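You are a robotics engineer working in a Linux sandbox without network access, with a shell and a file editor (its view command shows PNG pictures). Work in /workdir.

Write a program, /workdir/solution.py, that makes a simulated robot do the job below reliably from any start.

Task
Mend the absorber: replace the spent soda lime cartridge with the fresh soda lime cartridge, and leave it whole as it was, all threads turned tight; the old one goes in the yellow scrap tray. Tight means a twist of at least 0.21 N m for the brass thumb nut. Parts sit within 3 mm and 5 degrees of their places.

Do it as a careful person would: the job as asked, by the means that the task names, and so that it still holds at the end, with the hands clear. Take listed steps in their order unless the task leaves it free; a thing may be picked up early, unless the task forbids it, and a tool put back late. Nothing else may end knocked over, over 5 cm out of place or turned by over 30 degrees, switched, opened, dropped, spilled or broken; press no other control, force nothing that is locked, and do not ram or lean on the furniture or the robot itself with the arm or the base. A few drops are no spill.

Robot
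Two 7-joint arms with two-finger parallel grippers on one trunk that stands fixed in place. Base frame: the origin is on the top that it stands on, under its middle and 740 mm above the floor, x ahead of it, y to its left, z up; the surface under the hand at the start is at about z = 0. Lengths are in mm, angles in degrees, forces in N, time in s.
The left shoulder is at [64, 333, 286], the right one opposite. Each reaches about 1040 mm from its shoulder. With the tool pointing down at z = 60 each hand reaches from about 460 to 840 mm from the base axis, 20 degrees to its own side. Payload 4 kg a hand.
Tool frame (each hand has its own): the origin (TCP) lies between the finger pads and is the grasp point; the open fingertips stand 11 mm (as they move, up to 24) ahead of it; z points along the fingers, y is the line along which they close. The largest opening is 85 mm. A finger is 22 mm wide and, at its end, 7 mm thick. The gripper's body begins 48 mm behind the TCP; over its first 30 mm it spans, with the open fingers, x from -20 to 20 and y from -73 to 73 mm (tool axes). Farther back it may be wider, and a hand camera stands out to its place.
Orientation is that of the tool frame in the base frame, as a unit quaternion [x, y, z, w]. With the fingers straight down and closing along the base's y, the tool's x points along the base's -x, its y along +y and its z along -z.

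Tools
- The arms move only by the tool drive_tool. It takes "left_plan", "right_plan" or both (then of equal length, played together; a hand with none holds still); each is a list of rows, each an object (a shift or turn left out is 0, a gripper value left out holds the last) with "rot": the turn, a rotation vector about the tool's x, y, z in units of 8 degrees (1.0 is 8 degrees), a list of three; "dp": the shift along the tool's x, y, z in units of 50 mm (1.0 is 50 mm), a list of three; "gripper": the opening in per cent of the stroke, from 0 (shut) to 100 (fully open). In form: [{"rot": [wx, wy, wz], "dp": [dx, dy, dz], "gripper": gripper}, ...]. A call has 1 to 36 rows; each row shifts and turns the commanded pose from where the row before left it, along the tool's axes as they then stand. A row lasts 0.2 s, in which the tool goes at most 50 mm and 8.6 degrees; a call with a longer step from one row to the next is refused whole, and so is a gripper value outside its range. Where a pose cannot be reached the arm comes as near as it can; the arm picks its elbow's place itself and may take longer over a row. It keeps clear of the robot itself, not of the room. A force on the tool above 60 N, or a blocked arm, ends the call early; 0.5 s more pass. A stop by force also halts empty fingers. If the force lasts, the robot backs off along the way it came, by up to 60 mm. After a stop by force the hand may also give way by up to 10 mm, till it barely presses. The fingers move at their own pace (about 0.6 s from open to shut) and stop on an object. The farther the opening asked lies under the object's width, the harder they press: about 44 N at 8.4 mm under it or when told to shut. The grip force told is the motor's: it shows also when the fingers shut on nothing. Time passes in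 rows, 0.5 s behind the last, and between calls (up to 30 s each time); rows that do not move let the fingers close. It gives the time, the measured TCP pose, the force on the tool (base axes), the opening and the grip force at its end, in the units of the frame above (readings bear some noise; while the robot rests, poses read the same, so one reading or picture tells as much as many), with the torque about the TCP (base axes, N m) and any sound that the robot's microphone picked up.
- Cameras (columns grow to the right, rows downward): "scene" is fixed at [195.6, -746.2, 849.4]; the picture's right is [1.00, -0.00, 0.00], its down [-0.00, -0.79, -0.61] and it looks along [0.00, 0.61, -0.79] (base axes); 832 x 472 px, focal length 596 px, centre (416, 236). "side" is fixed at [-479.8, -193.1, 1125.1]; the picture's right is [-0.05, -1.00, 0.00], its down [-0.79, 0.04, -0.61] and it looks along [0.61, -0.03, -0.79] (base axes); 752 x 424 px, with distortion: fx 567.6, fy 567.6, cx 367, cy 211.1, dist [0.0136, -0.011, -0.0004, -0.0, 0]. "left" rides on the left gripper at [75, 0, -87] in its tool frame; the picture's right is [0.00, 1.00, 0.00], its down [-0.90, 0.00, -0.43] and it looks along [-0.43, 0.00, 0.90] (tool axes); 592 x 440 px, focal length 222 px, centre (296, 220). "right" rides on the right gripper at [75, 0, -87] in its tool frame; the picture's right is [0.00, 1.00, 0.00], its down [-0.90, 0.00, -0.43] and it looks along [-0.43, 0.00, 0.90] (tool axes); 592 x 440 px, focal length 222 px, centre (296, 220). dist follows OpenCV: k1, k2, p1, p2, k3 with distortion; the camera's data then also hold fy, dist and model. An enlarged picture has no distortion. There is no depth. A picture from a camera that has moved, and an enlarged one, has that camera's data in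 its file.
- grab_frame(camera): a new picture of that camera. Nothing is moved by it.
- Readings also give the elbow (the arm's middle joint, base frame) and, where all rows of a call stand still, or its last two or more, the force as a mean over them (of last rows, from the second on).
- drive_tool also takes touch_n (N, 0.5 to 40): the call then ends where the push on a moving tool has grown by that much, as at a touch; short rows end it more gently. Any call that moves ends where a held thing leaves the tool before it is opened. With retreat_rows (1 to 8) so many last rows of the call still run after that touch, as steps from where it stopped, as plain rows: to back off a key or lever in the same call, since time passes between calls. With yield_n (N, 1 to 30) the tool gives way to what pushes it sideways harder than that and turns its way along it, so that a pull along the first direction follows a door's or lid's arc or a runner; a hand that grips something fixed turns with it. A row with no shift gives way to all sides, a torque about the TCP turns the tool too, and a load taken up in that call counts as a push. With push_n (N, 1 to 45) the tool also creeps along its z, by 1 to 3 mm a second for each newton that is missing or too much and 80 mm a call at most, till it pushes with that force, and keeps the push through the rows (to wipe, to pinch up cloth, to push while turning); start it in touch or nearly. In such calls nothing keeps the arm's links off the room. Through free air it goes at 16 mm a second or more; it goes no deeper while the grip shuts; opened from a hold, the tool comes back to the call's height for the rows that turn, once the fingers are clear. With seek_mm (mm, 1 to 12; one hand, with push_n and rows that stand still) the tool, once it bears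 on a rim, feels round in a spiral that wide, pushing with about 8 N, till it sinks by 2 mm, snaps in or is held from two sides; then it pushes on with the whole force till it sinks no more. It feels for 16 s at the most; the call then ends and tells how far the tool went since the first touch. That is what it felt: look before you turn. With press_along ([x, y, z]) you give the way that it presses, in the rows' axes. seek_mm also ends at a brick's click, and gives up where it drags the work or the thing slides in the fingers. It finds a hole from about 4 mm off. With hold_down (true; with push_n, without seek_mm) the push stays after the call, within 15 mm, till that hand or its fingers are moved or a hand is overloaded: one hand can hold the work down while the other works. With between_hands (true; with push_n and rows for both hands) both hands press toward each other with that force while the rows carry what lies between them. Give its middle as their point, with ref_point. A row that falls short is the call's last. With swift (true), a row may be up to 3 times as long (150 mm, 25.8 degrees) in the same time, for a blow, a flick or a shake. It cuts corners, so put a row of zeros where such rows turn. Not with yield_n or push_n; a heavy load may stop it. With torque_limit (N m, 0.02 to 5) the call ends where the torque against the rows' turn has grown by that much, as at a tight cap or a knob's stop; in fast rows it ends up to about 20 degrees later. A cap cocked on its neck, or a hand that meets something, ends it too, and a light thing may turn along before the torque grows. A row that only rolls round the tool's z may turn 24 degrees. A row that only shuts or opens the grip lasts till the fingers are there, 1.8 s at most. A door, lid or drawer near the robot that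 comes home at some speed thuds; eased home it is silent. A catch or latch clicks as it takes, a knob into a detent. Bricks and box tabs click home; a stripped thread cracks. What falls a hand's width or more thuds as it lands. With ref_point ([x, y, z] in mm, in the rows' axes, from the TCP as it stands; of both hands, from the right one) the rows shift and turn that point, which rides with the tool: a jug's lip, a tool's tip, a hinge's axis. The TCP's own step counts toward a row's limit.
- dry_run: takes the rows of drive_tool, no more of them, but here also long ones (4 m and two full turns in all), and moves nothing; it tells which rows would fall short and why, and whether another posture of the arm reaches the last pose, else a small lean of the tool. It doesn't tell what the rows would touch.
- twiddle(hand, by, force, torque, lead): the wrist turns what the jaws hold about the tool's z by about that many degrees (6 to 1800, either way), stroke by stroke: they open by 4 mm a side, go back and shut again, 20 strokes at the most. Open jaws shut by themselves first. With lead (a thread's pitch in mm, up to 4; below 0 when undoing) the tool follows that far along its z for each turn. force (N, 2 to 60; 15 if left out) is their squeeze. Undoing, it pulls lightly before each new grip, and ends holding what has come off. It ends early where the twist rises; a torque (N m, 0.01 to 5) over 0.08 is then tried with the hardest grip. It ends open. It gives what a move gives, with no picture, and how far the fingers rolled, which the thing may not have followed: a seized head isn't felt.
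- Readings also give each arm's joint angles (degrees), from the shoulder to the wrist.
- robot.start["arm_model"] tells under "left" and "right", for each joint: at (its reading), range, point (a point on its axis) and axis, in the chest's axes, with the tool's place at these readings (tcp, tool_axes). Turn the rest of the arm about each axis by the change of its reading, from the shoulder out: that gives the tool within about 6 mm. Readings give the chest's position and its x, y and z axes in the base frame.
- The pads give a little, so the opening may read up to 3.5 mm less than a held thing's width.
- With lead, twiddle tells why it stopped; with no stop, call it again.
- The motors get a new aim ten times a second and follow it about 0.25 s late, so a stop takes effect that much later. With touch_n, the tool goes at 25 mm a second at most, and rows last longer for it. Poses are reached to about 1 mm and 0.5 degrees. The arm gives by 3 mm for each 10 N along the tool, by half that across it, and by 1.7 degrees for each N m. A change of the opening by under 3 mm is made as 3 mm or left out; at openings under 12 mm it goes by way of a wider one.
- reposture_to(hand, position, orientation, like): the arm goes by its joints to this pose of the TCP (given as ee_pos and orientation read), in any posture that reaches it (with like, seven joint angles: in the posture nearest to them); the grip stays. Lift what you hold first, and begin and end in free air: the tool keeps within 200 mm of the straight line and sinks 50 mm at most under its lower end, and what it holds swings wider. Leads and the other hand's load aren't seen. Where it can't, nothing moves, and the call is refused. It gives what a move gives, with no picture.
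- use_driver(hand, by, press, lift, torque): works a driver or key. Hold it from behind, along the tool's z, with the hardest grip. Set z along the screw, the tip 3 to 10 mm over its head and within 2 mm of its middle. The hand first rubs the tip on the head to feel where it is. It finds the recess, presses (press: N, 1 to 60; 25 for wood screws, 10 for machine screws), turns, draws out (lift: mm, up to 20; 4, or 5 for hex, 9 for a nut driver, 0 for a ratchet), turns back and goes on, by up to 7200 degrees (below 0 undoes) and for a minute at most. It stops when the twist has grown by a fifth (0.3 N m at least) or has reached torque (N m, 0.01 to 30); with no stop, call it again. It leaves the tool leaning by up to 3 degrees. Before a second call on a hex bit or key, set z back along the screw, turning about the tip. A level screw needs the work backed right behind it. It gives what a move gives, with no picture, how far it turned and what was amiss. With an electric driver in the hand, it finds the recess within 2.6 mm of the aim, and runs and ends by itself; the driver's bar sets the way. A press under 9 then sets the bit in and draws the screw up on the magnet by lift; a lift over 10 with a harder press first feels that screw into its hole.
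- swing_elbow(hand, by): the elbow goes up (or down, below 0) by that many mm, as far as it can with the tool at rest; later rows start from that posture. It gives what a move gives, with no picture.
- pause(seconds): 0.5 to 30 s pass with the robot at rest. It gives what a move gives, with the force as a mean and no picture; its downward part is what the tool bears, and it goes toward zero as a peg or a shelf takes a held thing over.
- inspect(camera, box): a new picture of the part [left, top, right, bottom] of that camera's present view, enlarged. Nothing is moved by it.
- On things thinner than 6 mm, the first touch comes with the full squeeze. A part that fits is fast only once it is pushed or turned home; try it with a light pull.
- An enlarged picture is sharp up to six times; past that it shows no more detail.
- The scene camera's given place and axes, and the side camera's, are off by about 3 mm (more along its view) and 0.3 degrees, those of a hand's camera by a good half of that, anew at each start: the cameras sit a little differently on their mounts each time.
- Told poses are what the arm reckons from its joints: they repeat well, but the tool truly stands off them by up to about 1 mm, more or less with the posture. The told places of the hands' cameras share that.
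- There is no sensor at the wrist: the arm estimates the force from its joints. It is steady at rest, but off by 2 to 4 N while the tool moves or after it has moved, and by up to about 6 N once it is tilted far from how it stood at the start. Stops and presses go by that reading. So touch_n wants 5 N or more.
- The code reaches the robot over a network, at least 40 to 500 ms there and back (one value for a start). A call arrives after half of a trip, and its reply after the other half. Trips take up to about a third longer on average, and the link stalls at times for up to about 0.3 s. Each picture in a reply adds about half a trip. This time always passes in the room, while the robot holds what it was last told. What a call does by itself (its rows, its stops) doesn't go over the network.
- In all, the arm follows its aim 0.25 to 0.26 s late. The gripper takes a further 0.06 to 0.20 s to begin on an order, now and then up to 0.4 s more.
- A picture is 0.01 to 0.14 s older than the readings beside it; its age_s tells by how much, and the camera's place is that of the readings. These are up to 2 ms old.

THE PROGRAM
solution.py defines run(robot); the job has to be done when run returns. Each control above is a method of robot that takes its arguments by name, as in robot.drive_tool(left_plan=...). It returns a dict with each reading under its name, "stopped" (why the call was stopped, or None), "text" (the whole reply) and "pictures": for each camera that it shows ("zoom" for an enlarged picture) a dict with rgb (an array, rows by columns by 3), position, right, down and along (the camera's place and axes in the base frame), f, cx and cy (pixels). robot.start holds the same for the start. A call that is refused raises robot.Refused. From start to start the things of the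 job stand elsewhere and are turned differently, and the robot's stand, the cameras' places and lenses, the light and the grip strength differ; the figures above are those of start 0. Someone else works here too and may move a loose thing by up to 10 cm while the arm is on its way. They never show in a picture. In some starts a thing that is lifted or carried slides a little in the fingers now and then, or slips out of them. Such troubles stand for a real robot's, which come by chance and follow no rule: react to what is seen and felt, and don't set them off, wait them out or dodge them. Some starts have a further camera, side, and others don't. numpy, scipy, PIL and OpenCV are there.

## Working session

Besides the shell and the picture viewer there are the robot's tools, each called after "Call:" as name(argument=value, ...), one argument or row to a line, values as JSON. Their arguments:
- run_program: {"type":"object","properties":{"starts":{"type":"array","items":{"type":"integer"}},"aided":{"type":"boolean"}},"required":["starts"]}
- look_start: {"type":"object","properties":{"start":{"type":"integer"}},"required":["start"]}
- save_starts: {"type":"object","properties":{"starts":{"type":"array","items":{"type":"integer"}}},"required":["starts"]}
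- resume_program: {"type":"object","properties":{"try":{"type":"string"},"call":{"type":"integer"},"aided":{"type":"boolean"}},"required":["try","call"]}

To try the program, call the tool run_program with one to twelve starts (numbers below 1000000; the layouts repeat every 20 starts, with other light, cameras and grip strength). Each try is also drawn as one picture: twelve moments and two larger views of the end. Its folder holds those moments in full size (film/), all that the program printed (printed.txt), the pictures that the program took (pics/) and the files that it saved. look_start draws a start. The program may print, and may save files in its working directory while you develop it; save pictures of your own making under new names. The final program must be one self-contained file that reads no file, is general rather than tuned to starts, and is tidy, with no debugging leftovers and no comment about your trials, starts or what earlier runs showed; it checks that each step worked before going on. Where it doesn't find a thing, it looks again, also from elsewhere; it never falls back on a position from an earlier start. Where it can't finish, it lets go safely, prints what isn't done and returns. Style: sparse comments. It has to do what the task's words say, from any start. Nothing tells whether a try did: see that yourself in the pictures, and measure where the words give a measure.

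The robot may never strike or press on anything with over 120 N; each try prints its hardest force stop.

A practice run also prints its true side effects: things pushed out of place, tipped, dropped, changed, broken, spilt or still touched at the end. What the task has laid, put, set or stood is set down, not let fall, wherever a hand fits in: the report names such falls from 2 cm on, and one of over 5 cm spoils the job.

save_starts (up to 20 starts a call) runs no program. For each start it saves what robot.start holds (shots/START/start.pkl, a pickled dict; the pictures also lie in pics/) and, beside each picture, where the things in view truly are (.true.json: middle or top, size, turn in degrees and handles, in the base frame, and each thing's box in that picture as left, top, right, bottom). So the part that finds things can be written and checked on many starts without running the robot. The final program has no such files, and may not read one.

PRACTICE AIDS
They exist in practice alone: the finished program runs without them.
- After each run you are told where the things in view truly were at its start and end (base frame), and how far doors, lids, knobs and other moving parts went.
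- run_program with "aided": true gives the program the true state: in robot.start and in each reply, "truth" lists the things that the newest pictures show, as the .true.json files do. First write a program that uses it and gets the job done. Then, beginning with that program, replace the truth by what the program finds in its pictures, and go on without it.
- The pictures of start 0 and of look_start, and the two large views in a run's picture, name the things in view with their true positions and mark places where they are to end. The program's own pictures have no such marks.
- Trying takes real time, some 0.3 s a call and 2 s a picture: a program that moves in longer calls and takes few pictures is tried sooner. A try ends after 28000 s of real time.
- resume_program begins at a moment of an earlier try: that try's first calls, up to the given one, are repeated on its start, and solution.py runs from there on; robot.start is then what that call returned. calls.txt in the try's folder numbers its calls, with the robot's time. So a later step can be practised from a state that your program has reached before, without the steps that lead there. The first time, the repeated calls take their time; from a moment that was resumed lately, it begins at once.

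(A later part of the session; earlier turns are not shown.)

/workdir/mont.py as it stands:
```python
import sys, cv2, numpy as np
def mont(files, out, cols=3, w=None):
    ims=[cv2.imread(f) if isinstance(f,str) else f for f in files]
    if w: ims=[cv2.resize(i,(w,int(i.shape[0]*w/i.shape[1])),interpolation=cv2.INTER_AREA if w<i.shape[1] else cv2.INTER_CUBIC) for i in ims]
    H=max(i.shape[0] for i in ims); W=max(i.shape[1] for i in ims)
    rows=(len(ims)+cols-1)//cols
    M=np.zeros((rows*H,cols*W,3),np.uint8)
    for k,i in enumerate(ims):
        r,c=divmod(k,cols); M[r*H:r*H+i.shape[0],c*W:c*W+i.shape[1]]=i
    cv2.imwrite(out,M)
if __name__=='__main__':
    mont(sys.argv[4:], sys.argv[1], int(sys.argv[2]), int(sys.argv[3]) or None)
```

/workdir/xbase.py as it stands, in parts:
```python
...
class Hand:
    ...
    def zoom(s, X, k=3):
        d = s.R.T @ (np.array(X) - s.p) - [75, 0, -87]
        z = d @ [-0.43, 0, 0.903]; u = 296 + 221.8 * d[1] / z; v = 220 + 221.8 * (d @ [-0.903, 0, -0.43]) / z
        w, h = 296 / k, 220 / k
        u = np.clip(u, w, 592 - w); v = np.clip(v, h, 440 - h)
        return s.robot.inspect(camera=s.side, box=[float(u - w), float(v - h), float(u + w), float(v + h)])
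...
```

```bash
cd /workdir; grep BAD v/r1.txt | cut -c1-300; for s in 65; do echo ==== $s; f=runs/013_start$s/log.txt; n=$(grep -n 'did not come up' $f | head -1 | cut -d: -f1); tail -n +$((n-5)) $f | head -24 | cut -c1-230; done; for s in 69 78; do echo ==== $s; f=runs/013_start$s/log.txt; n=$(grep -n 'left the tool' $f | head -1 | cut -d: -f1); tail -n +$((n-3)) $f | grep -v -E '^(PRINT|!|#[0-9]+ inspect)' | head -22 | cut -c1-200; done; f=runs/013_start70/log.txt; echo === 70; n=$(grep -n 'did not come up' $f | head -1 | cut -d: -f1); tail -n +$((n-5)) $f | head -12 | cut -c1-230; grep -B3 -m1 'fell short' $f | cut -c1-200
```

```text
  BAD 0 of 50
  BAD 0 of 50
  BAD 0 of 50
  BAD 0 of 50
  BAD 0 of 50
  BAD 0 of 50
==== 65
#141 inspect left
   S22 spent cartridge v1 score 0.93 [ 207.5 -118.2   30.2] yaw0.0 lean0.0 cpu0.2 true [207.0, -118.0] z30.0 yaw-45.0 tilt0
#142 t335 drive l n1 g[47]  -> [ 207.4 -118.5   82.0  -14.8   12.0] w55.6 F[1.9 1.0 1.1] Mz0.02 q3 14 
#143 t338 drive l n9 g[] {'touch_n': 35} -> [ 206.6 -118.1  121.8  -14.9   12.0] w55.6 F[ 0.6  0.6 -3.3] Mz-0.14 q3 15 
#144 t339 drive l n5 g[]  -> [ 205.8 -118.1  195.8  -14.9   12.0] w46.8 F[ 0.8  0.9 -0.9] Mz-0.18 q3 15 stopped in row 5 (left hand): the held thing left the tool; the comman
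! take: the spent cartridge did not come up
PRINT spent cartridge: the spent cartridge did not come up
> recover spent cartridge
#145 t340 drive l n1 g[76]  -> [ 205.7 -118.0  195.6  -14.9   12.0] w76.8 F[ 0.8  0.9 -0.9] Mz-0.18 q3 15 
#146 t341 drive l n1 g[] {'touch_n': 30} -> [ 205.7 -118.0  198.0  -14.9   12.0] w76.8 F[ 0.6  0.3 -1.3] Mz-0.16 q3 15 
#147 inspect left
   S23 spent cartridge v1 score 0.00 [ 205.7 -123.4  144.2] yaw0.0 lean0.0 cpu0.0 true [219.0, -122.0] z20.0 yaw-101.0 tilt80
> hunt spent cartridge
#148 t343 drive l n2 g[85]  -> [ 205.0 -118.1  259.7  -11.9    0.4] w85.2 F[ 0.8  0.5 -1.3] Mz-0.14 q3 12 
#149 inspect left
   S24 spent cartridge v1 score 0.31 [ 218.1 -121.4   30.0] yaw0.0 lean0.0 cpu0.2 true [219.0, -122.0] z20.0 yaw-101.0 tilt80
#150 t346 drive l n9 g[85]  -> [ 205.8 -118.0  259.7  -81.1   -0.0] w85.2 F[1.5 0.7 0.2] Mz-0.13 q3 -5 
#151 t347 drive l n4 g[85]  -> [ 206.2 -118.1  259.7 -111.9    0.2] w85.2 F[ 1.4  1.5 -0.2] Mz0.03 q3 -10 
#152 inspect left
   S25 spent cartridge v1 score 0.57 [ 204.2 -126.5   30.0] yaw0.0 lean0.0 cpu0.3 true [219.0, -122.0] z20.0 yaw-101.0 tilt80
> take spent cartridge [ 204.2 -126.5   82.0 -210.0  -12.0]
#153 t351 drive l n9 g[76]  -> [ 205.1 -123.6  176.5 -179.7   -8.1] w76.4 F[0.2 0.4 0.1] Mz-0.01 q3 -22 
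#154 t352 swing l n0 g[] {'by': 17.13} -> [ 204.8 -123.6  177.3 -179.5   -8.1] w76.4 F[0.8 0.9 0.1] Mz-0.04 q3 -16 
#155 t354 drive l n4 g[76]  -> [ 203.6 -127.2  139.1 -210.6  -12.2] w76.4 F[0.6 1.2 0.1] Mz-0.17 q3 -20 
==== 69
#228 t542 drive l n1 g[20]  -> [ 205.5 -280.6   26.7  -90.1   -0.2] w28.0 F[ 0.9 -1.0 -2.0] Mz0.13 q3 -17 
#229 t544 drive l n5 g[] {'touch_n': 35} -> [ 205.2 -280.2   51.5  -90.1   -0.2] w28.0 F[-0.5 -0.2  1.3] Mz-0.08 q3 -17 
> put seat[ 202.8 -116.2  120.0] [ 202.8 -116.2  147.0  -74.9    0.0]
#230 t546 drive l n9 g[]  -> [ 207.3 -230.5  164.4  -85.5   -0.3] w18.8 F[-0.5 -1.2 -0.5] Mz-0.21 q3 -18 stopped in row 6 (left hand): the held thing left the tool; the comman
> recover thumb nut
#231 t548 drive l n1 g[44]  -> [ 207.3 -230.6  164.3  -85.5   -0.3] w44.0 F[ 0.0 -0.9 -0.1] Mz0.00 q3 -18 
#232 t549 drive l n2 g[] {'touch_n': 30} -> [ 207.6 -230.9  174.0  -85.5   -0.2] w44.0 F[ 0.6  0.3 -1.9] Mz-0.13 q3 -18 
   S43 thumb nut v1 score 0.00 [ 206.8 -235.7  137.0] yaw0.0 lean0.0 cpu0.0 true [424.0, -210.0] z0.0 yaw60.0 tilt0
> hunt thumb nut
#234 t551 drive l n2 g[85]  -> [ 207.0 -230.4  199.7  -95.5    0.1] w85.2 F[1.3 0.1 0.6] Mz-0.24 q3 -21 
   S44 thumb nut v1 score 0.36 [ 354.8 -356.2    4.0] yaw0.0 lean0.0 cpu0.3 true [424.0, -210.0] z0.0 yaw60.0 tilt0
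#236 t554 drive l n9 g[85]  -> [ 206.7 -229.7  199.3 -161.0   -0.1] w85.2 F[ 0.0 -0.6 -1.1] Mz-0.18 q3 -36 
#237 t556 swing l n0 g[] {'by': 31.78} -> [ 207.2 -230.1  199.8 -160.9   -0.1] w85.2 F[-1.5  0.5  0.5] Mz0.10 q3 -15 
#238 t558 drive l n2 g[85]  -> [ 207.9 -230.2  199.7 -175.2   -0.1] w85.2 F[-0.1  0.6 -1.1] Mz0.02 q3 -18 
   S45 thumb nut v1 score 0.34 [446.9 311.7   0.0] yaw0.0 lean0.0 cpu0.3 true [424.0, -210.0] z0.0 yaw60.0 tilt0
   S46 thumb nut v2 score 0.30 [ 384.5 -310.8    4.0] yaw0.0 lean0.0 cpu0.4 true [424.0, -210.0] z0.0 yaw60.0 tilt0
#240 t561 drive l n7 g[85]  -> [ 120.2  -34.7  199.9 -180.3    0.2] w85.2 F[ 1.0 -1.1  1.9] Mz0.00 q3 -23 
   S47 thumb nut v1 score 0.59 [ 337.6 -346.9    4.0] yaw0.0 lean0.0 cpu0.2 true [424.0, -210.0] z0.0 yaw60.0 tilt0
> take thumb nut [ 337.6 -346.9   32.2  -30.0   12.0]
#242 t566 drive l n10 g[44]  -> [ 209.8 -200.7  154.3 -105.0    6.1] w44.4 F[-0.9 -0.4  0.8] Mz0.00 q3 -2 
#243 t570 drive l n12 g[44]  -> [ 336.7 -347.0   62.1  -29.8   12.0] w44.4 F[-0.9  1.4  1.6] Mz-0.25 q3 20 
   S48 thumb nut v1 score 0.21 [ 356.1 -355.0    4.0] yaw0.0 lean0.0 cpu0.1 true [424.0, -210.0] z0.0 yaw60.0 tilt0
==== 78
#230 t516 drive l n1 g[20]  -> [ 189.7 -263.1   26.5  -75.0   -0.1] w27.4 F[ 0.9 -0.7 -0.2] Mz-0.03 q3 -16 
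#231 t518 drive l n5 g[] {'touch_n': 35} -> [ 189.6 -263.3   50.7  -75.0   -0.1] w27.4 F[ 0.1 -0.9 -0.8] Mz-0.14 q3 -16 
> put seat[ 204.9 -114.5  120.0] [ 204.9 -114.5  147.0  -75.2    0.0]
#232 t520 drive l n9 g[]  -> [ 199.5 -188.6  167.3  -75.0    0.4] w20.5 F[ 0.0 -1.9  1.3] Mz-0.10 q3 -18 stopped in row 7 (left hand): the held thing left the tool; the comman
> recover thumb nut
#233 t521 drive l n1 g[44]  -> [ 199.5 -188.4  167.4  -75.0    0.2] w44.3 F[ 0.0 -1.4  0.5] Mz-0.11 q3 -18 
#234 t522 drive l n2 g[] {'touch_n': 30} -> [ 199.6 -188.6  173.3  -75.0    0.3] w44.3 F[ 0.4 -0.8 -0.1] Mz-0.16 q3 -19 
   S40 thumb nut v1 score 0.00 [ 200.2 -194.5  139.6] yaw0.0 lean0.0 cpu0.0 true [123.0, -247.0] z-6.0 yaw73.0 tilt90
> hunt thumb nut
#236 t524 drive l n1 g[85]  -> [ 200.2 -188.0  200.3  -75.0   -0.1] w85.3 F[ 1.6 -2.4 -0.6] Mz-0.09 q3 -19 
   S41 thumb nut v1 score 0.34 [ 124.4 -247.0    0.0] yaw0.0 lean0.0 cpu0.3 true [123.0, -247.0] z-6.0 yaw73.0 tilt90
#238 t527 drive l n9 g[85]  -> [ 199.7 -187.7  200.5   -9.3   -0.1] w85.3 F[-0.1 -1.0 -0.4] Mz-0.09 q3 -3 
#239 t528 drive l n2 g[85]  -> [ 199.9 -188.9  200.5    4.9   -0.1] w85.3 F[-0.2 -2.5  0.7] Mz-0.17 q3 0 
   S42 thumb nut v1 score 0.53 [ 123.4 -245.7    0.0] yaw0.0 lean0.0 cpu0.3 true [123.0, -247.0] z-6.0 yaw73.0 tilt90
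> take thumb nut [ 123.4 -245.7   28.2   75.0  -12.0]
#241 t532 drive l n8 g[44]  -> [ 139.8 -234.8  126.7   60.9   -9.6] w44.6 F[ 0.1 -0.9  0.3] Mz-0.02 q3 10 
#242 t534 drive l n4 g[44]  -> [ 123.0 -246.1   57.9   74.8  -11.9] w44.6 F[ 0.8 -0.7  0.3] Mz-0.08 q3 12 
   S43 thumb nut v1 score 0.26 [ 118.2 -247.2    0.0] yaw0.0 lean0.0 cpu0.1 true [123.0, -247.0] z-6.0 yaw73.0 tilt90
> recover thumb nut
#244 t535 drive l n1 g[44]  -> [ 122.9 -245.7   58.2   74.8  -11.9] w44.6 F[ 0.8 -0.8  0.8] Mz-0.06 q3 12 
#245 t536 drive l n2 g[] {'touch_n': 30} -> [ 123.2 -245.5   67.3   74.8  -11.9] w44.6 F[ 0.7 -0.5  1.6] Mz-0.19 q3 12 
   S44 thumb nut v1 score 0.28 [ 119.1 -242.3    0.0] yaw0.0 lean0.0 cpu0.1 true [123.0, -247.0] z-6.0 yaw73.0 tilt90
=== 70
#47 t147 drive l n16 g[20]  -> [ 204.1 -185.1  145.2   25.0    0.2] w28.0 F[ 1.4 -0.5  3.0] Mz-0.21 q3 14 
#48 t152 drive l n17 g[37]  -> [ 204.0 -184.9  144.7 -175.1   -0.1] w37.6 F[ 0.3  0.4 -0.8] Mz-0.01 q3 -37 
#49 t157 drive l n16 g[20]  -> [ 203.8 -185.3  145.2   25.0   -0.2] w27.2 F[-0.5  0.2  0.7] Mz-0.05 q3 13 
#50 t158 drive l n3 g[] {'touch_n': 10} -> [ 204.0 -185.3  149.1   25.0   -0.2] w27.2 F[ 0.0 -0.7  0.3] Mz0.03 q3 13 
#51 t160 drive l n5 g[] {'touch_n': 35} -> [ 203.8 -185.6  170.7   25.0   -0.2] w27.2 F[-0.7  0.3 -0.3] Mz-0.11 q3 13 
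! take: the thumb nut did not come up
PRINT thumb nut: the thumb nut did not come up
> recover thumb nut
#52 t162 drive l n1 g[44]  -> [ 203.7 -185.5  169.8   24.4   -0.2] w44.0 F[-0.4 -0.5  0.7] Mz-0.13 q3 13 
#53 t163 drive l n1 g[] {'touch_n': 30} -> [ 203.7 -185.6  172.1   23.8   -0.2] w44.0 F[-0.4  0.6  1.6] Mz-0.07 q3 13 
#54 inspect left
   S7 thumb nut v1 score 0.00 [ 204.6 -192.3  145.2] yaw0.0 lean0.0 cpu0.1 true [204.0, -186.0] z120.0 yaw-170.0 tilt0
   S24 seal ring v1 score 0.96 [ 169.4 -295.6    0.0] yaw0.0 lean0.0 cpu0.1 true [170.0, -297.0] z0.0 yaw14.0 tilt0
PRINT done: take off the seal ring
#157 t429 drive l n28 g[]  -> [ 169.6 -295.9  112.8   -0.2    0.1] w72.8 F[ 0.2 -0.8  0.2] Mz-0.09 q3 10 
PRINT spent cartridge: the arm fell short
```

```bash
cd /workdir && python3 - <<'EOF'
import cv2,glob
from mont import mont
ims=[]
for s,k in ((65,-3),(65,-2),(78,-2),(78,-1),(69,-6),(69,-5)):
    f=sorted(glob.glob(f'runs/013_start{s}/pics/*zoom.png'))[k]; im=cv2.resize(cv2.convertScaleAbs(cv2.imread(f),alpha=1.2),(592,440)); cv2.putText(im,f'{s} {f[-14:]}',(5,20),0,0.6,(0,0,255),2); ims.append(im)
mont(ims,'v/a.png',3)
EOF
```

```text
(no output)
```

View /workdir/v/a.png

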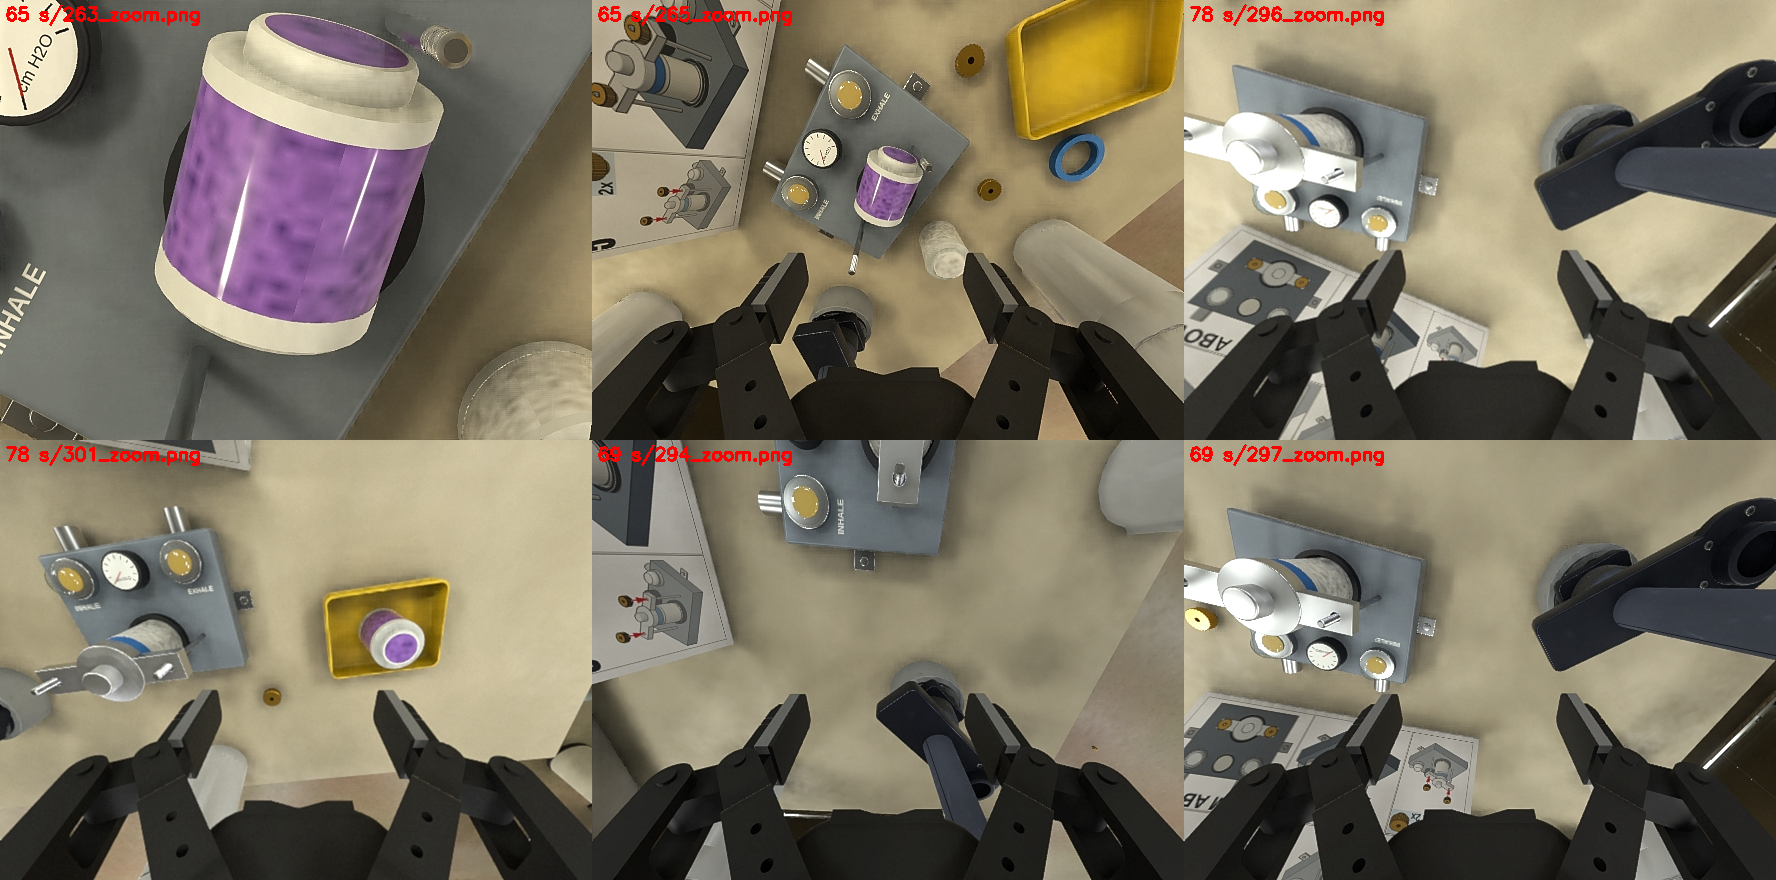

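```bash
cd /workdir && f=runs/013_start70/log.txt; n=$(grep -n 'fell short' $f | head -1 | cut -d: -f1); tail -n +$((n-6)) $f | head -24 | cut -c1-200; grep -n -E '^ *15[6-9] ' runs/013_start70/calls.txt | cut -c1-200; sed -n 1,8p runs/013_start70/log.txt | cut -c1-160
```

```text
#154 t423 drive l n1 g[72]  -> [ 169.5 -295.7   22.0   -0.3   -0.2] w72.8 F[ 0.4 -0.6 -0.2] Mz0.17 q3 10 
#155 t425 drive l n4 g[]  -> [ 169.6 -296.0   54.1   -0.3   -0.1] w72.8 F[ 0.8  1.4 -0.6] Mz-0.20 q3 10 
#156 inspect left
   S24 seal ring v1 score 0.96 [ 169.4 -295.6    0.0] yaw0.0 lean0.0 cpu0.1 true [170.0, -297.0] z0.0 yaw14.0 tilt0
PRINT done: take off the seal ring
#157 t429 drive l n28 g[]  -> [ 169.6 -295.9  112.8   -0.2    0.1] w72.8 F[ 0.2 -0.8  0.2] Mz-0.09 q3 10 
PRINT spent cartridge: the arm fell short
> recover spent cartridge
#158 t430 drive l n1 g[76]  -> [ 169.4 -295.9  112.5   -0.2    0.1] w76.8 F[ 0.1 -0.8  0.3] Mz-0.08 q3 10 
#159 t432 drive l n1 g[] {'touch_n': 30} -> [ 169.5 -295.8  112.5   -0.2    0.1] w76.8 F[-0.2 -0.4 -0.1] Mz-0.05 q3 18 
#160 inspect left
   S25 spent cartridge v1 score 0.93 [ 241.7 -222.7   30.2] yaw0.0 lean0.0 cpu0.2 true [243.0, -224.0] z30.0 yaw-45.0 tilt0
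#161 t440 drive l n23 g[]  -> [501.5 259.5 345.9   1.9   0.3] w76.8 F[ 1.0 -0.7 -0.2] Mz-0.19 q3 28 
#162 t444 drive l n12 g[]  -> [354.6 564.2 373.2 -18.2   0.1] w76.8 F[-0.1 -1.4  1.4] Mz-0.04 q3 37 
#163 t448 drive l n13 g[]  -> [ 60.3 629.4 401.5 -40.1   0.2] w76.8 F[-0.5  1.4  0.6] Mz0.05 q3 55 
> take spent cartridge [ 241.7 -222.7   82.2  -15.0  -12.0]
#164 t453 drive r n22 g[76]  -> [ 285.1 -296.4  189.2  -53.1  -10.0] w76.5 F[-0.1 -3.4  1.3] Mz0.01 q3 6 
#165 t455 drive r n5 g[76]  -> [ 241.5 -221.8  141.0  -14.8  -11.9] w76.5 F[ 2.7 -2.9  2.5] Mz-0.06 q3 -6 
#166 inspect right
   S26 spent cartridge v1 score 0.91 [ 238.8 -222.4   28.1] yaw0.0 lean0.0 cpu0.2 true [243.0, -224.0] z30.0 yaw-45.0 tilt0
#167 t457 drive r n1 g[]  -> [ 239.2 -221.6  131.2  -15.0  -12.0] w76.5 F[ 1.6 -3.0  2.4] Mz0.05 q3 -6 
#168 t460 drive r n11 g[] {'touch_n': 9} -> [ 238.7 -221.2   80.4  -15.0  -12.0] w76.5 F[ 0.3 -1.6  3.8] Mz0.03 q3 -7 
#169 t461 drive r n1 g[]  -> [ 238.6 -222.2   80.5  -15.0  -11.9] w76.5 F[ 0.8 -1.5  3.3] Mz-0.18 q3 -7 
#170 inspect right
156:156 425.3 s inspect
157:157 428.7 s drive_tool
158:158 430.4 s drive_tool
159:159 432.0 s drive_tool
> find_absorber
#1 t3 drive r n11 g[]  -> [  59.7 -629.3  400.1 -220.2    0.0] w85.1 F[ 0.7 -0.4 -0.2] Mz-0.09 q3 46 
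#2 t6 drive l n7 g[85]  -> [ 427.0 -143.2  330.5 -133.3    0.2] w85.1 F[ 0.0  1.7 -0.3] Mz0.02 q3 3 
#3 t8 drive l n7 g[85]  -> [ 267.6 -223.0  330.5  -79.6    0.2] w85.1 F[ 0.8 -0.2  0.2] Mz0.01 q3 14 
#4 t9 drive l n1 g[85]  -> [ 243.8 -229.3  329.2  -71.7   -0.1] w85.1 F[ 0.4 -1.0 -0.2] Mz0.20 q3 15 
#5 inspect left
   S1 absorber v1 score 0.85 [ 240.4 -223.2    0.0] yaw-45.1 lean0.0 cpu0.6 true [243.0, -224.0] z102.0 yaw-45.0 tilt0
> calibrate
```

```bash
cd /workdir && cat src/a_head.py src/b_model.py src/c_vision.py
```

```text
"""Replace the absorber's soda lime cartridge. Lengths in mm, angles in degrees, base frame."""
import cv2
import numpy as np
from scipy.sparse.csgraph import dijkstra
from scipy.spatial.transform import Rotation

UP = np.array([0.0, 0.0, 1.0])

# On the absorber: where the foot of each part sits, where a loose nut rests, and the studs.
DECK_Z, RING_Z, LID_Z, NUT_Z, THREAD_Z, STUD_Z = 30.0, 90.0, 102.0, 114.0, 120.0, 134.0
STUD_OFFSET, PITCH = 54.0, 1.0
TRAY_FLOOR_Z = 4.0
TABLE_EDGE = 330.0  # from the absorber, which is screwed down, on the side away from its valves


class Setback(Exception):
    """A step went wrong and may be tried again."""


class Trouble(Exception):
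    """The job cannot go on."""


def wrap(angle, period=360.0):
    return (angle + period / 2) % period - period / 2


def heading(v):
    v = np.asarray(v, float)
    return np.degrees(np.arctan2(v[..., 1], v[..., 0]))


def flat(angle):
    a = np.radians(angle)
    return np.stack([np.cos(a), np.sin(a), np.zeros_like(a)], -1)


def length(v):
    return np.sqrt(np.einsum('...i,...i', v, v))


def unit(v):
    return v / np.maximum(length(v), 1e-9)[..., None]


def turn(vector):
    return Rotation.from_rotvec(vector, degrees=True).as_matrix()


def at_height(point, z):
    return np.array([point[0], point[1], z], float)


def apart(a, b):
    """The level distance between points."""
    return length(np.asarray(a)[..., :2] - np.asarray(b)[..., :2])


def disc(centre, radius, step):
    """Level grid points round a centre."""
    ticks = step * np.arange(-(radius // step), radius // step + 1)
    grid = np.stack(np.meshgrid(ticks, ticks, [0.0]), -1).reshape(-1, 3)
    return centre + grid[length(grid) <= radius]


# ---------------------------------------------------------------- the things of the job

class Model:
    """A rigid shape of upright drums and blocks, with samples of its sharp edges.

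    A drum or bore is (x, y, radius, bottom, top), a block (x, y, half length, half width, bottom,
    top). An edge sample is its place and the normals of its two faces.
    """

    def __init__(self, drums=(), blocks=(), bores=(), spacing=2.0):
        self.drums, self.blocks, self.bores = drums, blocks, bores
        edges = []
        for sense, rounds in ((1, drums), (-1, bores)):
            for x, y, radius, bottom, top in rounds:
                out = flat(np.linspace(0, 360, int(2 * np.pi * max(radius, 8) / spacing), endpoint=False))
                for z, sign in ((top, 1), (bottom, -1)):
                    edges.append(np.stack(np.broadcast_arrays((x, y, z) + radius * out, sense * out, sign * UP), 1))
        for x, y, long, wide, bottom, top in blocks:
            for angle, out, half in ((0, long, wide), (90, wide, long), (180, long, wide), (270, wide, long)):
                along = np.linspace(-half, half, int(2 * half / spacing) + 3)[1:-1, None] * flat(angle + 90)
                for z, sign in ((top, 1), (bottom, -1)):
                    points = (x, y, z) + out * flat(angle) + along
                    edges.append(np.stack(np.broadcast_arrays(points, flat(angle), sign * UP), 1))
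        edges = np.concatenate(edges)
        self.edges = edges[self.distance(edges[:, 0] + 0.5 * edges[:, 1]) > 0.2]
        self.radius, self.height = length(edges[:, 0, :2]).max(), edges[:, 0, 2].max()
        above = self.edges[:, :1] + np.arange(1, 100, 3)[:, None] * UP
        tops = self.edges[(self.edges[:, 2, 2] > 0) & (self.distance(above).min(1) > -0.2)]
        self.tops = tops[::len(tops) // 50 + 1]

    def distance(self, points):
        """From the solid; below zero inside it."""
        beyond = [np.stack([apart(points, (x, y)) - radius, np.abs(points[..., 2] - (top + bottom) / 2) - (top - bottom) / 2], -1)
                  for x, y, radius, bottom, top in self.drums]
        beyond += [np.abs(points - (x, y, (top + bottom) / 2)) - (long, wide, (top - bottom) / 2)
                   for x, y, long, wide, bottom, top in self.blocks]
        gaps = [length(np.maximum(q, 0)) + np.minimum(q.max(-1), 0) for q in beyond]
        holes = [radius - apart(points, (x, y)) for x, y, radius, _, _ in self.bores]
        return np.max([np.min(gaps, 0)] + holes, 0)

    def outline(self, eye):
        """Places and directions of the edges that show from an eye in the model's frame."""
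        points, walls, ends = self.edges[:, 0], self.edges[:, 1], self.edges[:, 2]
        sight = unit(eye - points)
        facing = np.maximum((sight * walls).sum(1), (sight * ends).sum(1)) > 0.05
        points, ways = [points[facing]], [np.cross(UP, walls[facing])]
        for x, y, radius, bottom, top in self.drums:
            away = apart(eye, (x, y))
            heights = np.arange(bottom + 2, top - 1, 3.0)[:, None] * UP
            for sign in (-1, 1) if away > 1.3 * radius else ():
                angle = heading(eye[:2] - (x, y)) + sign * np.degrees(np.arccos(radius / away))
                points.append((x, y, 0) + radius * flat(angle) + heights)
                ways.append(UP + 0 * heights)
        points, ways = np.concatenate(points), np.concatenate(ways)
        toward = points[:, None] + unit(eye - points)[:, None] * np.r_[1.5:12:1.5, 12:160:4][:, None]
        shown = self.distance(toward).min(1) > -0.2
        return points[shown], ways[shown]


class Thing:
    """A model with its colour and the place where it was last seen or put.

    tint is its colour less the table's, as seen on a circle patch = (radius, height); period is
    the turn after which it looks the same, 0 for a round thing.
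    """

    def __init__(self, name, model, tint=None, patch=(0, 0), period=0):
        self.name, self.model, self.tint, self.period = name, model, tint, period
        self.patch = patch[0] * flat(np.arange(0, 360, 30)) + patch[1] * UP
        self.foot, self.axes = None, np.eye(3)

    @property
    def yaw(self):
        return heading(self.axes[:, 0])

    def turns(self, step=5):
        return [turn(yaw * UP) for yaw in range(0, max(self.period, 1), step)]

    def distance(self, points):
        return self.model.distance((points - self.foot) @ self.axes)


class Part(Thing):
    """A thing to be handled: the TCP's height over its foot, its width there, the openings asked, and its push home."""

    def __init__(self, name, model, tint, patch, hold, width, squeeze, spread, push, period=0):
        super().__init__(name, model, tint, patch, period)
        self.hold, self.width, self.squeeze, self.spread, self.push = hold, width, squeeze, spread, push


SIDES = (-1, 1)
BRASS, BLUE, PURPLE, YELLOW, GREY = (0.2, 1.05), (-0.6, -0.9), (0.28, -0.62), (0.11, 1.0), (-0.06, -0.19)

NUT = Model([(0, 0, 13.35, 4.8, 15), (0, 0, 8, 0, 4.8)], bores=[(0, 0, 3.25, 0, 15)], spacing=0.8)
LID = Model([(0, 0, 29, 0, 12), (0, 0, 11.5, 12, 28.5)], [(0, 0, 67, 13, 0, 12)],
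            [(side * STUD_OFFSET, 0, 4.1, 0, 12) for side in SIDES])
RING = Model([(0, 0, 28.1, 0, 12)], bores=[(0, 0, 21.3, 0, 12)])
FRESH = Model([(0, 0, 28.1, 0, 60), (0, 0, 19, 60, 68)])
SPENT = Model([(0, 0, 28.1, 0, 9), (0, 0, 28.1, 9, 53), (0, 0, 28.1, 53, 60), (0, 0, 17, 60, 68)])
TRAY = Model(blocks=[(0, 0, 70, 55, 0, 30)], spacing=4.0)
SHEET = Model(blocks=[(0, 0, 210, 153, -1, 0)], spacing=12.0)
SHEET_STAND = Model(blocks=[(0, 0, 214, 157, -140, 4)], spacing=50.0)
SHEET_SLOPE, SHEET_MIDDLE_Z = 60.0, 132.5

# The absorber's x runs along the clamp and its y toward the valves.
CLAMP = [(0, 0, 29, LID_Z, NUT_Z)] + [(side * STUD_OFFSET, 0, 13.35, NUT_Z + 4.8, NUT_Z + 15) for side in SIDES]
BAR, DECK = (0, 0, 67, 13, LID_Z, NUT_Z), (0, 29.5, 94, 78.5, 0, DECK_Z)
ABSORBER_TOP = Model(CLAMP, [BAR])
ABSORBER = Model(CLAMP + [(-60, 82, 20.5, DECK_Z, 40), (0, 82, 18, DECK_Z, 47), (60, 82, 20.5, DECK_Z, 40)],
                 [BAR, DECK], spacing=4.0)
ABSORBER_BODY = Model([(side * STUD_OFFSET, 0, 3, 0, STUD_Z) for side in SIDES] + [(0, 0, 35, 0, 38)]
                      + [(x, 82, 21, 0, 60) for x in (-60, 0, 60)],
                      [DECK, (0, 29.5, 117, 12, 0, 8)] + [(side * 60, 115, 10, 18, 0, 28) for side in SIDES], spacing=50.0)
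TRUNK = Model([(0, 0, 52, 0, 80)], [(-20, 0, 92, 32, 64, 120)], spacing=50.0)


# ---------------------------------------------------------------- pictures

OPPONENT = np.array([[1, 1, 1], [3, -3, 0], [1.5, 1.5, -3]], np.float32).T / 3
EDGE_GAIN = np.float32([1, 2.5, 2.5])


class View:
    """A picture and its camera. Colours are logarithms: light, red over green, yellow over blue.

    table is the table's colour; screens are spheres (x, y, z, radius) that hide what lies behind them.
    """

    def __init__(self, picture, shift=0.0, table=None, screens=np.zeros((0, 4))):
        self.eye = np.asarray(picture['position'], float) + shift
        self.axes = np.array([picture['right'], picture['down'], picture['along']], float)
        self.f, self.centre = picture['f'], np.array([picture['cx'], picture['cy']]) - 0.5
        self.colour = np.log(picture['rgb'].astype(np.float32) + 6) @ OPPONENT
        self.chroma = cv2.GaussianBlur(self.colour[..., 1:], (0, 0), 1.0)
        self.table, self.screens, self.fields = table, screens, {}

    def project(self, points):
        seen = (points - self.eye) @ self.axes.T
        depth = seen[..., 2:]
        return np.where(depth > 20, self.centre + self.f * seen[..., :2] / np.maximum(depth, 20), -1e4)

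    def normals(self, points, ways):
        return unit(self.project(points + 0.1 * ways) - self.project(points))[..., ::-1] * (1, -1)

    def on_level(self, pixel, z):
        ray = np.append((pixel - self.centre) / self.f, 1) @ self.axes
        return self.eye + ray * (z - self.eye[2]) / ray[2]

    def range(self, point):
        return max((point - self.eye) @ self.axes[2], 0.6 * length(point - self.eye))

    def inside(self, pixels):
        return ((pixels > 1) & (pixels < np.array(self.colour.shape[1::-1]) - 2)).all(-1)

    def shown(self, points):
        centres, radii = self.screens[:, :3] - self.eye, self.screens[:, 3]
        along = unit(points - self.eye) @ centres.T
        hidden = (along ** 2 > length(centres) ** 2 - radii ** 2) & (along > 0) & (along < length(points - self.eye)[:, None])
        return self.inside(self.project(points)) & ~hidden.any(1)

    @staticmethod
    def sample(image, pixels):
        maps = pixels.reshape(-1, pixels.shape[-2], 2).astype(np.float32)
        parts = [cv2.remap(image, maps[i:i + 30000], None, cv2.INTER_LINEAR) for i in range(0, len(maps), 30000)]
        return np.concatenate(parts).reshape(pixels.shape[:-1] + image.shape[2:])

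    def usual_chroma(self, points):
        """The commonest colour at the points; None if few of them are in the picture."""
        pixels = self.project(points)
        chroma = self.sample(self.chroma, pixels)[self.inside(pixels)]
        if len(chroma) < 30:
            return None
        near = length(chroma[:, None] - chroma) < 0.05
        return np.median(chroma[near[near.sum(1).argmax()]], 0)

    def tinted(self, points, tint):
        """Which points have this colour over the table's."""
        if tint is None:
            return np.ones(points.shape[:-1])
        pixels = self.project(points)
        off = length(self.sample(self.chroma, pixels) - self.table - tint)
        return (off < max(0.6 * np.hypot(*tint), 0.08)) & self.inside(pixels)

    def field(self, blur):
        """For each pixel the doubled angle of its edge as a vector, of length near 1 on a clear edge."""
        blur = round(max(blur, 1.0) * 2) / 2
        if blur not in self.fields:
            smooth = cv2.GaussianBlur(self.colour * EDGE_GAIN, (0, 0), max(blur / 2, 0.8))
            dx, dy = (cv2.Sobel(smooth, -1, *order) / 8 for order in ((1, 0), (0, 1)))
            power = (dx * dx + dy * dy).sum(2, keepdims=True) + (0.03 / max(blur / 2, 1.2)) ** 2
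            doubled = np.dstack([(dx * dx - dy * dy).sum(2), 2 * (dx * dy).sum(2)]) / power
            self.fields[blur] = cv2.GaussianBlur(doubled, (0, 0), blur / 3)
        return self.fields[blur]

    def agreement(self, points, ways, within):
        """How well the picture's edges run along each outline, within so many mm: 0 by chance, 1 at best."""
        field = self.field(within * self.f / self.range(points.reshape(-1, 3).mean(0)))
        field, n = self.sample(field, self.project(points)), self.normals(points, ways)
        return (field[..., 0] * (n[..., 0] ** 2 - n[..., 1] ** 2) + 2 * field[..., 1] * n[..., 0] * n[..., 1]).mean(-1)

    def likeness(self, points, ways, patch, tint, within):
        """The agreement of what shows of an outline, less if that is under half or the patch has another colour."""
        shown, open_patch = self.shown(points), self.shown(patch)
        if not shown.any() or not open_patch.any():
            return 0.0
        trust = min(2 * shown.mean(), 1) * self.tinted(patch[open_patch], tint).mean() ** 0.5
        return trust * self.agreement(points[shown], ways[shown], within)

    def nearest_edges(self, pixels, normals, reach):
        """For each pixel, how far along its normal the likeliest edge lies, and a weight."""
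        offsets = np.linspace(-reach, reach, 25)
        smooth = cv2.GaussianBlur(self.colour * EDGE_GAIN, (0, 0), max(reach / 10, 0.7))
        strip = pixels[:, None] + offsets[:, None] * normals[:, None]
        half = max(reach / 12, 0.6) * normals[:, None]
        strength = length(self.sample(smooth, strip + half) - self.sample(smooth, strip - half))
        middle = strength[:, 1:-1]
        peaks = np.where((middle >= strength[:, :-2]) & (middle >= strength[:, 2:]), middle / (middle + 0.05), 0)
        peaks = peaks * np.exp(-(offsets[1:-1] / reach) ** 2)
        rows, best = np.arange(len(pixels)), peaks.argmax(1) + 1
        before, at, after = (strength[rows, best + k] for k in (-1, 0, 1))
        between = np.clip(0.5 * (after - before) / np.maximum(2 * at - before - after, 1e-6), -0.5, 0.5)
        return offsets[best] + between * reach / 12, peaks.max(1) * self.inside(strip).all(1)

    def purple_spot(self):
        """The middle pixel and the area of the largest purple patch."""
        red, yellow = self.chroma[..., 0], self.chroma[..., 1]
        mask = (red > 0.18) & (yellow < -0.1) & (self.colour[..., 0] > 3.3)
        count, _, stats, middles = cv2.connectedComponentsWithStats(mask.astype(np.uint8))
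        if count < 2:
            return None, 0
        best = 1 + stats[1:, cv2.CC_STAT_AREA].argmax()
        return middles[best], stats[best, cv2.CC_STAT_AREA]


def fit(draw, slack, reaches):
    """The parameters, from zero, that lay the drawn outlines on the pictures' edges.

    draw(parameters) lists (view, places, directions); slack is how far each parameter may well be
    off, and reaches are the mm within which edges are sought, round by round.
    """
    slack = np.array(slack, float)
    values = np.zeros(len(slack))
    for reach in reaches:
        moved = [draw((values + nudge) * slack) for nudge in 0.01 * np.eye(len(slack))]
        rates, gaps, weights = [], [], []
        for k, (view, points, ways) in enumerate(draw(values * slack)):
            pixels, normals = view.project(points), view.normals(points, ways)
            span = max(reach * view.f / view.range(points.mean(0)), 2.5)
            gap, weight = view.nearest_edges(pixels, normals, span)
            shifts = [((view.project(other[k][1]) - pixels) * normals).sum(1) for other in moved]
            rates.append(100 * np.array(shifts).T / span)
            gaps.append(gap / span)
            weights.append(weight)
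        rates, gaps, weights = np.concatenate(rates), np.concatenate(gaps), np.concatenate(weights)
        step = np.zeros(len(slack))
        for width in (0.8, 0.5, 0.3, 0.2, 0.2):
            weighted = rates.T * weights / (1 + ((gaps - rates @ step) / width) ** 2)
            step = np.linalg.solve(weighted @ rates + 0.3 * np.eye(len(step)), weighted @ gaps - 0.3 * values)
        values += step
    return values * slack


def refine(views, thing, foot, axes, step, rise=0.0, hinge=0 * UP):
    """Fits the thing from a guess within step; it may also rise and lean about the hinge."""
    outlines = [thing.model.outline((view.eye - foot) @ axes) for view in views]

    def placed(p):
        return foot + p[:3], turn(p[4] * hinge) @ turn(p[3] * UP) @ axes

    def draw(p):
        origin, turned = placed(p)
        return [(view, origin + points @ turned.T, ways @ turned.T) for view, (points, ways) in zip(views, outlines)]

    values = fit(draw, (step, step, rise, 3 if thing.period else 0, 3), step * np.array([1.5, 1, 0.7, 0.5, 0.4]))
    origin, turned = placed(values)
    patch = origin + thing.patch @ turned.T
    scores = [view.likeness(points, ways, patch, thing.tint, step / 2) for view, points, ways in draw(values)]
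    return np.mean(sorted(scores)[-2:]), origin, turned


def search(views, thing, feet, turns, step, **freedom):
    """The (score, foot, axes) that fits the pictures best, from guesses step apart."""
    tops, ways = thing.model.tops[:, 0], np.cross(UP, thing.model.tops[:, 1])
    scores = np.zeros((len(turns), len(feet)))
    for view in views:
        share = view.tinted(feet[:, None] + thing.patch @ turns[len(turns) // 2].T, thing.tint).mean(1)
        likely = share > 0.3
        for row, axes in zip(scores, turns) if likely.any() else ():
            row[likely] += share[likely] ** 0.5 * view.agreement(feet[likely, None] + tops @ axes.T, ways @ axes.T, step)
    found = []
    for _ in range(4):
        k, i = np.unravel_index(scores.argmax(), scores.shape)
        if found and scores[k, i] <= 0.05:
            break
        found.append(refine(views, thing, feet[i], turns[k], step, **freedom))
        scores[:, length(feet - feet[i]) < 2.5 * step] = 0
    return max(found, key=lambda result: result[0])
```

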